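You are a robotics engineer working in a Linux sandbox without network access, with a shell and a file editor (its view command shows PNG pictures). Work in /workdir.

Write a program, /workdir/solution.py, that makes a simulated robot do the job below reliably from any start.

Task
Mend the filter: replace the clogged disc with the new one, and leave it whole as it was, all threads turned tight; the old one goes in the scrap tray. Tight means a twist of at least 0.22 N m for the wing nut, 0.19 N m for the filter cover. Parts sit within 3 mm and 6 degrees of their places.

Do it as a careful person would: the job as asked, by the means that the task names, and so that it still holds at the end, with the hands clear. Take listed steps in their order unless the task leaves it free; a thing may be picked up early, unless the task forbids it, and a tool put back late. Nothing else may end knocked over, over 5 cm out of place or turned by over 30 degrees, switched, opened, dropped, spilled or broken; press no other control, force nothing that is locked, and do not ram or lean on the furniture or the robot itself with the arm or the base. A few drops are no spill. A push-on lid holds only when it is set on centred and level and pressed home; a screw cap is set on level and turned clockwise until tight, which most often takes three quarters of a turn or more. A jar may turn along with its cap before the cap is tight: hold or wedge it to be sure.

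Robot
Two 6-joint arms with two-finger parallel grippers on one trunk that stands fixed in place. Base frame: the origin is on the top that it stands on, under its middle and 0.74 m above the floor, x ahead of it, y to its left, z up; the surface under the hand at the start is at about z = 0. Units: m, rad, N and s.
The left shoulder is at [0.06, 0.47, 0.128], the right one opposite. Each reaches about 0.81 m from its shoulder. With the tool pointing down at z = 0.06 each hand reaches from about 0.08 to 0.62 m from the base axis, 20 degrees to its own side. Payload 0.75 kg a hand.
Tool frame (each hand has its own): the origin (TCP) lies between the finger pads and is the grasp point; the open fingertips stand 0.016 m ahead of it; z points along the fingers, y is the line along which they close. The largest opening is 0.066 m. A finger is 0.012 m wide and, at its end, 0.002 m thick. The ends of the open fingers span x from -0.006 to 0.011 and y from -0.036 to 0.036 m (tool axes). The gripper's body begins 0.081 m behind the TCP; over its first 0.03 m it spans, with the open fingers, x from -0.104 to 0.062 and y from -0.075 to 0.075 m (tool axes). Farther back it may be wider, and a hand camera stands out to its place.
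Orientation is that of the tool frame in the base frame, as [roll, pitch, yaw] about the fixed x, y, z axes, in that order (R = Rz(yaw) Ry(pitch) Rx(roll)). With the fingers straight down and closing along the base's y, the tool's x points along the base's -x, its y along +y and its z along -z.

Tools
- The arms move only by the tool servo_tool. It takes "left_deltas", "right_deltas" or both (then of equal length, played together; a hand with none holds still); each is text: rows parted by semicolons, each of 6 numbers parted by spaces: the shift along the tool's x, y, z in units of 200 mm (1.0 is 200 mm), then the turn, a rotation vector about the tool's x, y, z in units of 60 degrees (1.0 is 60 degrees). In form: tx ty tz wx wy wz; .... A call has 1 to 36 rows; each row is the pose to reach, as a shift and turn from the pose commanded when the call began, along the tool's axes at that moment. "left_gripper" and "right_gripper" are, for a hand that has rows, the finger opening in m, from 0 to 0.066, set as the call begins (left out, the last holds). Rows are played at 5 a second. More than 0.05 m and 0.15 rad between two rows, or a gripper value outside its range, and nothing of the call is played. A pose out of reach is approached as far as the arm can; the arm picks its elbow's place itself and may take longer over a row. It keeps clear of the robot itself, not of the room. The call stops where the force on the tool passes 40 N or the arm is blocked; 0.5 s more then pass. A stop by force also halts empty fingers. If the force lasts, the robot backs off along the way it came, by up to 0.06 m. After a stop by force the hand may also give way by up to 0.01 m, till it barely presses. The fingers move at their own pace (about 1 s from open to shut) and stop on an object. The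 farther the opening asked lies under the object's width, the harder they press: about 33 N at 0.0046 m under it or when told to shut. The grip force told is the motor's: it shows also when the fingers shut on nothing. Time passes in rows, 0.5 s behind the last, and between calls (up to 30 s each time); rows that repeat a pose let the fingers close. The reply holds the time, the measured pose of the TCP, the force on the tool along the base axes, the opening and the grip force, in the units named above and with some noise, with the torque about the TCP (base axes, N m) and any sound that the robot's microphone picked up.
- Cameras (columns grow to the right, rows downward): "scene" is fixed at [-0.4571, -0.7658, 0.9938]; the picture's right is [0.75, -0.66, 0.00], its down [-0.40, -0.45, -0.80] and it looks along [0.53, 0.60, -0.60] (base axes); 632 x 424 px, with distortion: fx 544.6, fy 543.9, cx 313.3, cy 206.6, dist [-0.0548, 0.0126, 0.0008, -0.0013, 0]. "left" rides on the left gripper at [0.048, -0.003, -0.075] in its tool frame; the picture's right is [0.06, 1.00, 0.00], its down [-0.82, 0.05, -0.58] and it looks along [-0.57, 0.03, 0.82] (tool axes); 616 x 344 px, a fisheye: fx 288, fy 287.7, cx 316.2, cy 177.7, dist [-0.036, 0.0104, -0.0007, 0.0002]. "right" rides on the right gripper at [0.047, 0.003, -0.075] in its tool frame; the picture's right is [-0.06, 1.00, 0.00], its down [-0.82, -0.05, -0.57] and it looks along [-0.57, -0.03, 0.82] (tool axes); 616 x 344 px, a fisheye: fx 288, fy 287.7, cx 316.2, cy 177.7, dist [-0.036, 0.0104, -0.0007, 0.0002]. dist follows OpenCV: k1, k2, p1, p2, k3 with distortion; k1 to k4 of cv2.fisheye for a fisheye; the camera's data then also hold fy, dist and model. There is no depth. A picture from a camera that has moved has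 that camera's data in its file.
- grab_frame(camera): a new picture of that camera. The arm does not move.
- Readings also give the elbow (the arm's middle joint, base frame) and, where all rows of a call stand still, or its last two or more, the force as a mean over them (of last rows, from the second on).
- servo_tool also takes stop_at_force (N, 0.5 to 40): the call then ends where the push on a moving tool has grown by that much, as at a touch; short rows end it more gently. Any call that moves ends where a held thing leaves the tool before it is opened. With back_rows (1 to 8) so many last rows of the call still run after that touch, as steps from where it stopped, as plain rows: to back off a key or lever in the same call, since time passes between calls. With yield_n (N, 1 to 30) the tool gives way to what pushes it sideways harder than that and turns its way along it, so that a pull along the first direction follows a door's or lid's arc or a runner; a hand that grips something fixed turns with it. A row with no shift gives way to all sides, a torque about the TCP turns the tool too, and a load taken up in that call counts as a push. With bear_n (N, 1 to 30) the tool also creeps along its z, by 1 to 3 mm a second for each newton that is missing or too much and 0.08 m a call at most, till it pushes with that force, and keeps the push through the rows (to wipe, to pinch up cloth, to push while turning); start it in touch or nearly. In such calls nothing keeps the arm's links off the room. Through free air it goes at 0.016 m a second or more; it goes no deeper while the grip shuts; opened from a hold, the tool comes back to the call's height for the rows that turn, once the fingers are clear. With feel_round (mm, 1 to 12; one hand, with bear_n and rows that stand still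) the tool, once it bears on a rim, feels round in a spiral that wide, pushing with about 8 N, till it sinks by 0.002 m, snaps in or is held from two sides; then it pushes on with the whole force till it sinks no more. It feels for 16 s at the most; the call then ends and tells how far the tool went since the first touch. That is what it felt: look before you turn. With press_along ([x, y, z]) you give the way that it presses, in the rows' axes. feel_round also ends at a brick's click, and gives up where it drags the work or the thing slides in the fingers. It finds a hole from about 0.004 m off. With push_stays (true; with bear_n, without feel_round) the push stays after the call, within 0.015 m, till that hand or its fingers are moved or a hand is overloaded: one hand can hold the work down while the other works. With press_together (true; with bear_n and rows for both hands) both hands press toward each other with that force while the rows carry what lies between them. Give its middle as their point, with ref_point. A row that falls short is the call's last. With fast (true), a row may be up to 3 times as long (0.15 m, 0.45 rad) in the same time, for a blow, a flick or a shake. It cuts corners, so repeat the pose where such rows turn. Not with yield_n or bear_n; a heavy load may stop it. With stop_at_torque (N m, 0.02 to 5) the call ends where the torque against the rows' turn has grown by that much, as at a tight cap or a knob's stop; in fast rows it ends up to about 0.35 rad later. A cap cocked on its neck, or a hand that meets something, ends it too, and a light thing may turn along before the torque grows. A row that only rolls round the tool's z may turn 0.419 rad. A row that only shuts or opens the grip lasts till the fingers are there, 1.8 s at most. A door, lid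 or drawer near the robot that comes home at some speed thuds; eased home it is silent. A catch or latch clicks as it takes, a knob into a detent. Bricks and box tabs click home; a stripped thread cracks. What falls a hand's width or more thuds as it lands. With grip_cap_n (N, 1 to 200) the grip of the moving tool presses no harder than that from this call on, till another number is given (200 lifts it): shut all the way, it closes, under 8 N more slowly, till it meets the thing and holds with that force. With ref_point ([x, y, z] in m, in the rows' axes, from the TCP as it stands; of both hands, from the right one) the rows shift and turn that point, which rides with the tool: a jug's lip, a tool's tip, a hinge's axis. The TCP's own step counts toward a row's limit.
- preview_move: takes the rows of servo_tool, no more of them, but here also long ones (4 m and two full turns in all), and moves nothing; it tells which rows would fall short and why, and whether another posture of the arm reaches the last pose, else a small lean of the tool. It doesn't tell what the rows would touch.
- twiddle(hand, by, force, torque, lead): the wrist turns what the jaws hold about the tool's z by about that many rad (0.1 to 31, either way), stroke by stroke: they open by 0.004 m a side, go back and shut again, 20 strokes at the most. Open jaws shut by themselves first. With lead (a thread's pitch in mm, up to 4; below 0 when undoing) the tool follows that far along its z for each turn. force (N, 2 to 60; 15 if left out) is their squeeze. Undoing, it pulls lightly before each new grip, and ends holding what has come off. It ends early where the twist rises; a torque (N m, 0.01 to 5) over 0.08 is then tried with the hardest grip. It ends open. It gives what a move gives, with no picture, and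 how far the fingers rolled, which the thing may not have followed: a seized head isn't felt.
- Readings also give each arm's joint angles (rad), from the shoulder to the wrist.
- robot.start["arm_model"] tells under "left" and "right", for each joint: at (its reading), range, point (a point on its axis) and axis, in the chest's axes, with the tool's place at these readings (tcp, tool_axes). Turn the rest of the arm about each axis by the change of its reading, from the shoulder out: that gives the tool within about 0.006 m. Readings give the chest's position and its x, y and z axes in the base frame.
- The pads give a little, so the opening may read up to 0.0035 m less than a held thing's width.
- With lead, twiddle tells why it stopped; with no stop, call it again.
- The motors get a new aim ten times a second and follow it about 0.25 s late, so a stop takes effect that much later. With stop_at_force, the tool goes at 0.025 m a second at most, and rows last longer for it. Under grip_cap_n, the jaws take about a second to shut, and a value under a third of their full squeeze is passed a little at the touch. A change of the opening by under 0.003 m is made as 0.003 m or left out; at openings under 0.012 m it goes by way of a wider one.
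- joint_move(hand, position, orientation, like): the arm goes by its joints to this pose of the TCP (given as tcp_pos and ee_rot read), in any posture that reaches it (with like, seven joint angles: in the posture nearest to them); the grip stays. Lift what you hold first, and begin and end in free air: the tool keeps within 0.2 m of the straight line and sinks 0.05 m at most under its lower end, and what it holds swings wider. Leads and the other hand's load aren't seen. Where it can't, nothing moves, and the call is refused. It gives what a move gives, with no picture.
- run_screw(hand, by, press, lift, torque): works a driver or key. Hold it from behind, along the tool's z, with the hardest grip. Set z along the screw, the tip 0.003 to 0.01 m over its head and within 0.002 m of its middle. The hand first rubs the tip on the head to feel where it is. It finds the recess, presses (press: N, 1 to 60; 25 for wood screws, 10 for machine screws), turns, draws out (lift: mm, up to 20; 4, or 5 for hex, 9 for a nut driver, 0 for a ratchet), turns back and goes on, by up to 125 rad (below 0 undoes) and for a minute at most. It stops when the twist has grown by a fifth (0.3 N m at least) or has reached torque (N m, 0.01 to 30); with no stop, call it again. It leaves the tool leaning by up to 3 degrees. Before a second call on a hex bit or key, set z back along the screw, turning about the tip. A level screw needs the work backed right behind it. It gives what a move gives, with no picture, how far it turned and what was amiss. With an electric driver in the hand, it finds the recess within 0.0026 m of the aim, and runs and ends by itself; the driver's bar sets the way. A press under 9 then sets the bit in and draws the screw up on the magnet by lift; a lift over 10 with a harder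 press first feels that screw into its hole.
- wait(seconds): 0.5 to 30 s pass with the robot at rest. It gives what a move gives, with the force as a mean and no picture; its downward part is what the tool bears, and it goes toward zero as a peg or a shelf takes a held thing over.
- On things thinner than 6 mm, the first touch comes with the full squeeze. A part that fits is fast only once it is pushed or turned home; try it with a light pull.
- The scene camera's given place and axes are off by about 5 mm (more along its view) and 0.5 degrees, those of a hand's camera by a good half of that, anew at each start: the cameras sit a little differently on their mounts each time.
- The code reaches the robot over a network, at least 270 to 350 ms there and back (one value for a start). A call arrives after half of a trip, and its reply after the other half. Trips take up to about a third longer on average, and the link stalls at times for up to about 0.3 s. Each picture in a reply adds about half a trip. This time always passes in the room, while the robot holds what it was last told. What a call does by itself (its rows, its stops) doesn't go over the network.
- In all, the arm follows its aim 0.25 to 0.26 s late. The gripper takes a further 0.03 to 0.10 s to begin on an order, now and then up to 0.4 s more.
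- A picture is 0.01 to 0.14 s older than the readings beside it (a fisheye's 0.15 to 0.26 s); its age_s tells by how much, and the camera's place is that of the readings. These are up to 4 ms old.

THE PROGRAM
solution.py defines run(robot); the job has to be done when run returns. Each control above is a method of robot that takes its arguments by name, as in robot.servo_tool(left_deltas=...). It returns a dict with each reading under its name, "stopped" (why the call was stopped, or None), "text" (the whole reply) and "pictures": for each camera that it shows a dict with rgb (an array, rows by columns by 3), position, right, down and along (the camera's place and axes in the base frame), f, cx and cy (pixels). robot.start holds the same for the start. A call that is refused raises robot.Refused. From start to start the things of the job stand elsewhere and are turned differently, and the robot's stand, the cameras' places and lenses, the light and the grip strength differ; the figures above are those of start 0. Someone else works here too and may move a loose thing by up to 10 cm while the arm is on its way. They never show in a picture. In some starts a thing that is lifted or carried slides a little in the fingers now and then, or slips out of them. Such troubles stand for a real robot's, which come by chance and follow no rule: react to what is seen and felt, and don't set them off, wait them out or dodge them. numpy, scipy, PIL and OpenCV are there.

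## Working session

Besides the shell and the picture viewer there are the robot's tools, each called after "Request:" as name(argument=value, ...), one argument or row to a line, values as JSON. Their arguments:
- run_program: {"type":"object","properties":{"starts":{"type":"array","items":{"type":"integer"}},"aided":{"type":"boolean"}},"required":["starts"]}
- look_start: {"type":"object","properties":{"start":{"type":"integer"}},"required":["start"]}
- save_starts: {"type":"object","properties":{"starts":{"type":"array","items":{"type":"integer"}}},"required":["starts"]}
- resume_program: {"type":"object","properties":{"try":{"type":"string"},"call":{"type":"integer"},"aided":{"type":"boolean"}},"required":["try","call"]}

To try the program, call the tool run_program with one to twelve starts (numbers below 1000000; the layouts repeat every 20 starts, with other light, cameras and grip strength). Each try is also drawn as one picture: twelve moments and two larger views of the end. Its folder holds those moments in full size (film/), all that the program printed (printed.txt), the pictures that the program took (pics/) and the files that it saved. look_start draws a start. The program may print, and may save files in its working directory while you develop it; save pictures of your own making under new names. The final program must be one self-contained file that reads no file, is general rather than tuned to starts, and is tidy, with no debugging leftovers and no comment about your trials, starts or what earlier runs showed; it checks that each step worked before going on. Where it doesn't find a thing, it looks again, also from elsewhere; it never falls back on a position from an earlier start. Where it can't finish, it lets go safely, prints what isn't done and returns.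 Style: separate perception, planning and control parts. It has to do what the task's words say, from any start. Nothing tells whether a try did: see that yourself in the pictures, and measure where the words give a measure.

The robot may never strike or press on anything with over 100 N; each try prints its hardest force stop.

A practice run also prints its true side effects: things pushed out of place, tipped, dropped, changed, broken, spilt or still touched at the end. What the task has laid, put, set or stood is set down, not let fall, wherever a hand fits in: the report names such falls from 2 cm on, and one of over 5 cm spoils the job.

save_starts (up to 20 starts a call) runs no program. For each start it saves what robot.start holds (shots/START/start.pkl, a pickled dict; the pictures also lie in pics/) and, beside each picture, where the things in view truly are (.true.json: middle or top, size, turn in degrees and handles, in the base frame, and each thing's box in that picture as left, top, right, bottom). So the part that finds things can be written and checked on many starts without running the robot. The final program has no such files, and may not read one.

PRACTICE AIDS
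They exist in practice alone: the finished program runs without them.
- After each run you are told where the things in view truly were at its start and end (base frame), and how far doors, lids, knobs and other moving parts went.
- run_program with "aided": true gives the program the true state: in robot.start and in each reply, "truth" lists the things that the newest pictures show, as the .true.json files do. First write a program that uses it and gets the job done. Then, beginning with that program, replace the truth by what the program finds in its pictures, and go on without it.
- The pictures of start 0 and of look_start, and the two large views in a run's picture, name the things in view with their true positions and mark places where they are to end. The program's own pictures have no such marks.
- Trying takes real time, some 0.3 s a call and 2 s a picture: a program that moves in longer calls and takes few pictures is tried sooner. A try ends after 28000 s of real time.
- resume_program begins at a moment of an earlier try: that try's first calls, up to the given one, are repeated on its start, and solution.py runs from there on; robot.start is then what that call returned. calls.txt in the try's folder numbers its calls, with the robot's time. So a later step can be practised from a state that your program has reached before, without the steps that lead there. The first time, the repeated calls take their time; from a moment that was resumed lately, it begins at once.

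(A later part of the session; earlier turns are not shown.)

```bash
cd /workdir; sed -n '583,700p' runs/016_start2/trace.txt | cut -c1-250
```

```text
  #433 pic left
held wing nut [-0.3  0.8  0.6  0.  -1.6 -0.4] [np.float64(0.99), np.float64(0.98), np.float64(0.97)]
      truth wing nut [239.  50. 187.] yaw -66.0 tilt 0 fit-truth [ 4.   5.1 -0.1]
  #434 servo l n=2  t=867.5 p=[237.8  53.3 198.2] F=[0.5, -2.6, 4.9] Mz=0.0 w=0.0408 q6=1.499
  #435 servo l n=3  t=869.0 p=[238.9  54.2 183. ] F=[1.7, -2.8, 3.9] Mz=0.0 w=0.0408 q6=1.491
lower [243.4  54.  154.5] [0.5 0.2 1.5]
  #436 servo l n=33 {'stop_at_torque': 0.15} t=876.6 p=[236.4  53.3 180.6] F=[-2.3, -0.9, 5.1] Mz=0.06 w=0.0408 q6=-1.628
stroke -179 [243.4  54.  155.4] 0.06 0.0408
  #437 servo l n=1 {'left_gripper': 0.059} t=877.8 p=[238.6  54.  179.5] F=[-2.5, 5.5, -0.3] Mz=0.05 w=0.0589 q6=-1.63
  #438 servo l n=10  t=880.7 p=[239.8  53.8 179. ] F=[0.1, 0.0, 1.5] Mz=-0.01 w=0.0589 q6=1.538
  #439 servo l n=2  t=882.0 p=[237.9  54.  181.2] F=[4.4, -9.3, 1.4] Mz=0.01 w=0.0589 q6=1.531
  #440 servo l n=1 {'left_gripper': 0.0} t=884.0 p=[237.5  54.1 181.2] F=[6.4, -12.3, 1.2] Mz=-0.01 w=0.0408 q6=1.532
seized wing nut 0.0408 [ 0.5 -0.3  0.3 -0.   0.1 -0.1]
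  #441 servo l n=12 {'stop_at_torque': 0.15} t=887.9 p=[237.1  54.  180.6] F=[5.1, -9.1, -0.7] Mz=0.04 w=0.0408 q6=-1.628
stroke -181 [243.4  54.  154.8] 0.04 0.0408
  #442 servo l n=1 {'left_gripper': 0.059} t=889.2 p=[236.9  54.  180.6] F=[6.3, -10.8, 1.6] Mz=0.0 w=0.0589 q6=-1.634
  #443 servo l n=10  t=892.1 p=[236.5  54.3 182. ] F=[2.3, -4.8, -0.7] Mz=0.0 w=0.0589 q6=1.517
  #444 servo l n=2  t=893.3 p=[236.3  53.9 180. ] F=[0.2, 1.2, 1.0] Mz=-0.04 w=0.0589 q6=1.524
  #445 servo l n=1 {'left_gripper': 0.0} t=895.3 p=[236.7  53.9 180.1] F=[-0.3, 0.2, 2.2] Mz=0.01 w=0.0408 q6=1.522
seized wing nut 0.0408 [-0.2 -0.5 -0.2 -0.  -0.   0.2]
  #446 servo l n=12 {'stop_at_torque': 0.15} t=898.6 p=[237.1  54.1 179.6] F=[0.1, -0.4, 0.4] Mz=0.09 w=0.0408 q6=-1.625
stroke -180 [243.4  54.  154.1] 0.09 0.0408
  #447 servo l n=1 {'left_gripper': 0.059} t=899.9 p=[236.2  53.7 179.6] F=[-0.7, 1.4, 0.9] Mz=0.03 w=0.0589 q6=-1.63
  #448 servo l n=10  t=902.7 p=[236.   54.3 177.5] F=[-2.8, 7.4, -2.9] Mz=-0.02 w=0.0589 q6=1.517
  #449 servo l n=2  t=904.1 p=[236.3  54.5 177.5] F=[-0.5, 0.4, -4.8] Mz=0.02 w=0.0589 q6=1.513
  #450 servo l n=1 {'left_gripper': 0.0} t=906.0 p=[236.8  53.9 178. ] F=[4.8, -9.6, 0.6] Mz=0.02 w=0.0408 q6=1.511
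seized wing nut 0.0408 [-0.2 -0.6 -1.7  0.2  0.2 -0.1]
  #451 servo l n=12 {'stop_at_torque': 0.15} t=909.3 p=[237.4  54.  177.7] F=[5.3, -8.9, -0.6] Mz=0.1 w=0.0408 q6=-1.627
stroke -180 [243.4  54.  153.5] 0.1 0.0408
  #452 servo l n=1 {'left_gripper': 0.059} t=910.6 p=[237.   54.  180.4] F=[3.6, -7.1, 0.2] Mz=0.04 w=0.0589 q6=-1.634
  #453 servo l n=10  t=913.5 p=[236.5  54.1 180.9] F=[4.5, -8.3, 1.0] Mz=-0.06 w=0.0589 q6=1.513
  #454 servo l n=2  t=914.7 p=[236.4  54.2 178.2] F=[-0.5, 1.0, 1.6] Mz=-0.05 w=0.0589 q6=1.522
  #455 servo l n=1 {'left_gripper': 0.0} t=916.7 p=[236.4  53.4 177.4] F=[0.4, -0.3, 5.5] Mz=0.03 w=0.0408 q6=1.522
seized wing nut 0.0408 [-0.6 -0.9 -1.6  0.1  0.   0.2]
  #456 servo l n=12 {'stop_at_torque': 0.15} t=920.0 p=[237.7  54.3 177.2] F=[2.4, -0.7, 1.1] Mz=0.05 w=0.0408 q6=-1.63
stroke -181 [243.4  54.  152.9] 0.05 0.0408
  #457 servo l n=1 {'left_gripper': 0.059} t=921.5 p=[236.6  54.1 176.9] F=[-1.9, 4.3, -1.4] Mz=0.04 w=0.0589 q6=-1.635
  #458 servo l n=10  t=924.4 p=[236.1  53.6 176.6] F=[-1.4, 1.8, 1.8] Mz=-0.03 w=0.0589 q6=1.503
  #459 servo l n=2  t=925.9 p=[236.5  54.2 179.3] F=[6.1, -12.3, 3.0] Mz=-0.05 w=0.0589 q6=1.508
  #460 servo l n=1 {'left_gripper': 0.0} t=927.6 p=[237.   54.  179.3] F=[4.8, -13.3, -0.4] Mz=-0.04 w=0.0408 q6=1.511
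seized wing nut 0.0408 [ 0.1 -0.4  0.9 -0.2  0.   0.4]
  #461 servo l n=12 {'stop_at_torque': 0.15} t=930.9 p=[237.2  53.9 178.9] F=[5.3, -13.4, 0.1] Mz=0.04 w=0.0408 q6=-1.627
stroke -180 [243.4  54.  152.2] 0.04 0.0408
  #462 servo l n=1 {'left_gripper': 0.059} t=932.2 p=[237.8  54.7 178.9] F=[3.6, -6.7, -1.1] Mz=0.05 w=0.0589 q6=-1.632
  #463 servo l n=10  t=935.1 p=[237.6  55.9 179. ] F=[2.8, -6.5, -0.7] Mz=-0.04 w=0.0589 q6=1.513
  #464 servo l n=2  t=936.4 p=[237.1  55.3 177.4] F=[-1.3, 4.3, -0.5] Mz=0.01 w=0.0589 q6=1.511
  #465 servo l n=1 {'left_gripper': 0.0} t=938.2 p=[237.4  54.1 177.1] F=[1.0, -2.2, 2.8] Mz=0.07 w=0.0408 q6=1.506
seized wing nut 0.0408 [ 0.4 -0.3 -0.7 -0.   0.1 -0.1]
  #466 servo l n=12 {'stop_at_torque': 0.15} t=941.5 p=[236.7  53.6 176.8] F=[-0.2, 0.1, 2.4] Mz=0.07 w=0.0408 q6=-1.63
stroke -180 [243.4  54.  151.6] 0.07 0.0408
  #467 servo l n=1 {'left_gripper': 0.059} t=942.8 p=[236.6  53.6 176.7] F=[-0.1, -0.5, 3.0] Mz=-0.02 w=0.0589 q6=-1.635
  #468 servo l n=10  t=945.8 p=[236.2  54.4 175.3] F=[-2.5, 5.2, -1.3] Mz=0.0 w=0.0589 q6=1.515
  #469 servo l n=2  t=947.1 p=[235.6  54.7 178.5] F=[6.5, -12.2, 3.3] Mz=-0.03 w=0.0589 q6=1.515
  #470 servo l n=2  t=948.3 p=[236.1  54.8 176.2] F=[-2.4, 3.8, -0.4] Mz=0.03 w=0.0589 q6=1.518
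  #471 servo l n=1 {'left_gripper': 0.0} t=950.7 p=[237.6  54.5 176. ] F=[-2.4, 3.7, -0.7] Mz=0.02 w=0.0408 q6=1.515
seized wing nut 0.0408 [ 0.7  0.1 -1.1 -0.1 -0.1  0.1]
  #472 servo l n=12 {'stop_at_torque': 0.15} t=954.0 p=[236.3  53.3 175.6] F=[-4.5, 6.9, 0.5] Mz=0.11 w=0.0408 q6=-1.632
stroke -180 [243.4  54.  151. ] 0.11 0.0408
  #473 servo l n=1 {'left_gripper': 0.059} t=955.3 p=[237.3  54.1 175.4] F=[-1.0, -0.9, 1.6] Mz=0.02 w=0.0589 q6=-1.634
  #474 servo l n=10  t=958.2 p=[237.   55.8 173.1] F=[-4.5, 10.1, -3.9] Mz=0.02 w=0.0589 q6=1.506
  #475 servo l n=2  t=959.5 p=[237.2  54.4 176.7] F=[0.5, 0.6, -3.6] Mz=-0.03 w=0.0589 q6=1.508
  #476 servo l n=1 {'left_gripper': 0.0} t=961.5 p=[237.2  54.2 177.1] F=[2.3, -2.5, 0.1] Mz=0.0 w=0.0408 q6=1.51
seized wing nut 0.0408 [ 0.2 -0.2  0.7  0.  -0.   0.1]
  #477 servo l n=12 {'stop_at_torque': 0.15} t=964.7 p=[237.1  54.2 176.8] F=[-0.6, 0.9, -9.9] Mz=0.07 w=0.0408 q6=-1.623
stroke -180 [243.4  54.  150.4] 0.07 0.0408
  #478 servo l n=1 {'left_gripper': 0.059} t=966.0 p=[237.2  53.8 178.3] F=[1.8, -1.0, -2.4] Mz=0.01 w=0.0589 q6=-1.627
  #479 servo l n=10  t=968.9 p=[237.8  52.2 181.1] F=[5.0, -10.3, 1.1] Mz=-0.03 w=0.0589 q6=1.518
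  #480 servo l n=2  t=970.2 p=[236.8  53.7 176.2] F=[-0.2, 0.8, 2.4] Mz=0.02 w=0.0589 q6=1.518
  #481 servo l n=1 {'left_gripper': 0.0} t=972.2 p=[236.9  53.7 175.4] F=[-0.3, -1.7, 9.0] Mz=0.0 w=0.0408 q6=1.518
seized wing nut 0.0408 [-0.1 -0.6 -0.5  0.1  0.   0. ]
  #482 servo l n=12 {'stop_at_torque': 0.15} t=975.5 p=[237.6  53.8 174.7] F=[0.5, -0.2, -0.3] Mz=0.08 w=0.0408 q6=-1.627
stroke -180 [243.4  54.  149.8] 0.08 0.0408
  #483 servo l n=1 {'left_gripper': 0.059} t=976.8 p=[236.5  53.8 174.9] F=[0.3, -2.6, 3.1] Mz=0.0 w=0.0589 q6=-1.634
  #484 servo l n=10  t=979.7 p=[236.4  55.1 172.7] F=[-2.1, 7.9, -2.8] Mz=0.0 w=0.0589 q6=1.511
  #485 servo l n=2  t=980.9 p=[236.6  54.7 173.7] F=[2.5, -4.3, -1.9] Mz=0.0 w=0.0589 q6=1.518
  #486 servo l n=1 {'left_gripper': 0.0} t=982.9 p=[236.8  53.9 174.2] F=[3.8, -8.5, 0.7] Mz=0.01 w=0.0408 q6=1.518
seized wing nut 0.0408 [-0.1 -0.5 -1.1  0.   0.1  0.3]
  #487 servo l n=33 {'stop_at_torque': 0.1} t=993.2 p=[237.2  54.1 173.8] F=[4.6, -9.5, -7.6] Mz=0.06 w=0.0408 q6=-1.625
stroke -180 [243.4  54.  149.1] 0.06 0.0408
  #488 servo l n=1 {'left_gripper': 0.059} t=994.5 p=[236.9  54.2 174.4] F=[3.0, -6.8, -2.6] Mz=0.02 w=0.0589 q6=-1.63
  #489 servo l n=10  t=997.4 p=[236.7  55.1 174.6] F=[3.1, -8.3, 0.9] Mz=-0.03 w=0.0589 q6=1.513
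  #490 servo l n=1 {'left_gripper': 0.0} t=999.3 p=[237.   53.9 175. ] F=[3.9, -7.2, -1.2] Mz=0.02 w=0.0408 q6=1.515
seized wing nut 0.0408 [ 0.  -0.5  0.4 -0.1 -0.1  0.1]
  #491 servo l n=33 {'stop_at_torque': 0.1} t=1008.0 p=[237.1  53.9 174.6] F=[4.2, -10.1, -3.2] Mz=0.02 w=0.0408 q6=-1.627
stroke -180 [243.4  54.  148.5] 0.02 0.0408
  #492 servo l n=1 {'left_gripper': 0.059} t=1009.5 p=[237.   53.9 175.1] F=[5.2, -8.0, 1.1] Mz=0.0 w=0.0589 q6=-1.63
  #493 servo l n=10  t=1012.4 p=[236.6  55.6 175.5] F=[2.4, -6.2, -1.5] Mz=-0.01 w=0.0589 q6=1.51
  #494 servo l n=2  t=1013.7 p=[236.3  54.2 175.2] F=[0.1, 0.3, 2.5] Mz=0.0 w=0.0589 q6=1.515
  #495 servo l n=1 {'left_gripper': 0.0} t=1015.7 p=[237.   53.9 174.8] F=[3.6, -4.4, 10.1] Mz=-0.02 w=0.0408 q6=1.515
seized wing nut 0.0408 [ 0.  -0.5  0.8 -0.2 -0.1  0.1]
  #496 servo l n=33 {'stop_at_torque': 0.1} t=1018.4 p=[237.1  53.8 174.8] F=[-1.1, 4.3, -2.1] Mz=-0.46 w=0.0408 q6=1.012 stopped in row 7 (left hand): the torque grew by the amount asked; the commanded pose is now the measured one
stroke -29 [243.4  54.  148.4] -0.46 0.0408
  #498 servo l n=3  t=1021.7 p=[237.1  53.9 174.8] F=[-1.2, -0.7, -1.1] Mz=-0.02 w=0.0408 q6=1.023
tighten -0.02 0.1
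  #499 servo l n=3  t=1023.2 p=[237.4  53.8 174.8] F=[0.8, -4.7, 3.4] Mz=0.63 w=0.0408 q6=1.005
tighten 0.63 -0.9
  #500 servo l n=1  t=1024.2 p=[237.3  53.8 174.8] F=[-1.5, 3.5, -2.3] Mz=-0.46 w=0.0408 q6=1.005
  #501 servo l n=1 {'left_gripper': 0.059} t=1025.7 p=[237.4  53.9 174.8] F=[-2.2, 3.9, -2.3] Mz=-0.03 w=0.0589 q6=1.04
  #502 servo l n=1 {'left_gripper': 0.066} t=1027.0 p=[237.4  54.1 174.8] F=[-0.7, 2.2, -2.3] Mz=-0.03 w=0.0659 q6=1.04
  #503 servo l n=3  t=1028.5 p=[238.4  53.8 218. ] F=[-4.6, 7.8, -6.4] Mz=0.0 w=0.0659 q6=1.04
  #505 pic left
fit wing nut [243.4  54.  148. ] [-0.   0.6  0.1] 88 0.94
      truth wing nut [240.  50. 158.] yaw -92.0 tilt 0 fit-truth [ 3.4  4.6 -0.1]
STEP put_on_cover filter cover call 505 real 1472 MB 285
  #506 joint l n=1  t=1032.2 p=[238.4  54.1 218.1] F=[-2.5, 3.0, -3.3] Mz=0.05 w=0.0659 q6=1.04
  #507 servo l n=16  t=1036.3 p=[243.2 341.8 193.7] F=[-1.0, 0.1, 4.8] Mz=0.01 w=0.0659 q6=-0.054
  #509 pic left
fit filter cover [254.1 345.    0. ] [ 0.  -0.2  0.2] -126 1.0
      truth filter cover [250. 340.  74.] yaw 46.0 tilt 0 fit-truth [4.1 4.8 0.2]
  #510 servo l n=5  t=1040.2 p=[244.2 342.1 151.3] F=[0.7, 0.6, 4.6] Mz=-0.06 w=0.0659 q6=-0.07
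  #511 servo l n=1 {'left_gripper': 0.0} t=1041.7 p=[244.2 342.1 150.9] F=[-1.0, 1.2, 4.8] Mz=-0.04 w=0.0375 q6=-0.07
seized filter cover 0.0375 [ 0.2 -0.3 -0.9 -0.1  0.  -0.2]
  #512 servo l n=4  t=1043.3 p=[244.1 341.3 180.4] F=[0.8, -0.4, -7.2] Mz=0.02 w=0.0375 q6=-0.068
  #513 servo l n=22  t=1048.8 p=[235.9  59.6 329.8] F=[5.2, -11.1, 7.9] Mz=-0.01 w=0.0375 q6=-0.065
  #515 pic left
held filter cover [-0.2 -0.3 -2.4  0.2 -0.3 -1.1] [np.float64(0.88), np.float64(0.87), np.float64(0.85)]
      truth filter cover [239.  51. 251.] yaw 13.0 tilt 1 fit-truth [5.  5.  2.1]
  #516 servo l n=2  t=1052.2 p=[234.2  56.5 323. ] F=[1.8, -1.1, 4.6] Mz=-0.08 w=0.0375 q6=-0.058
```

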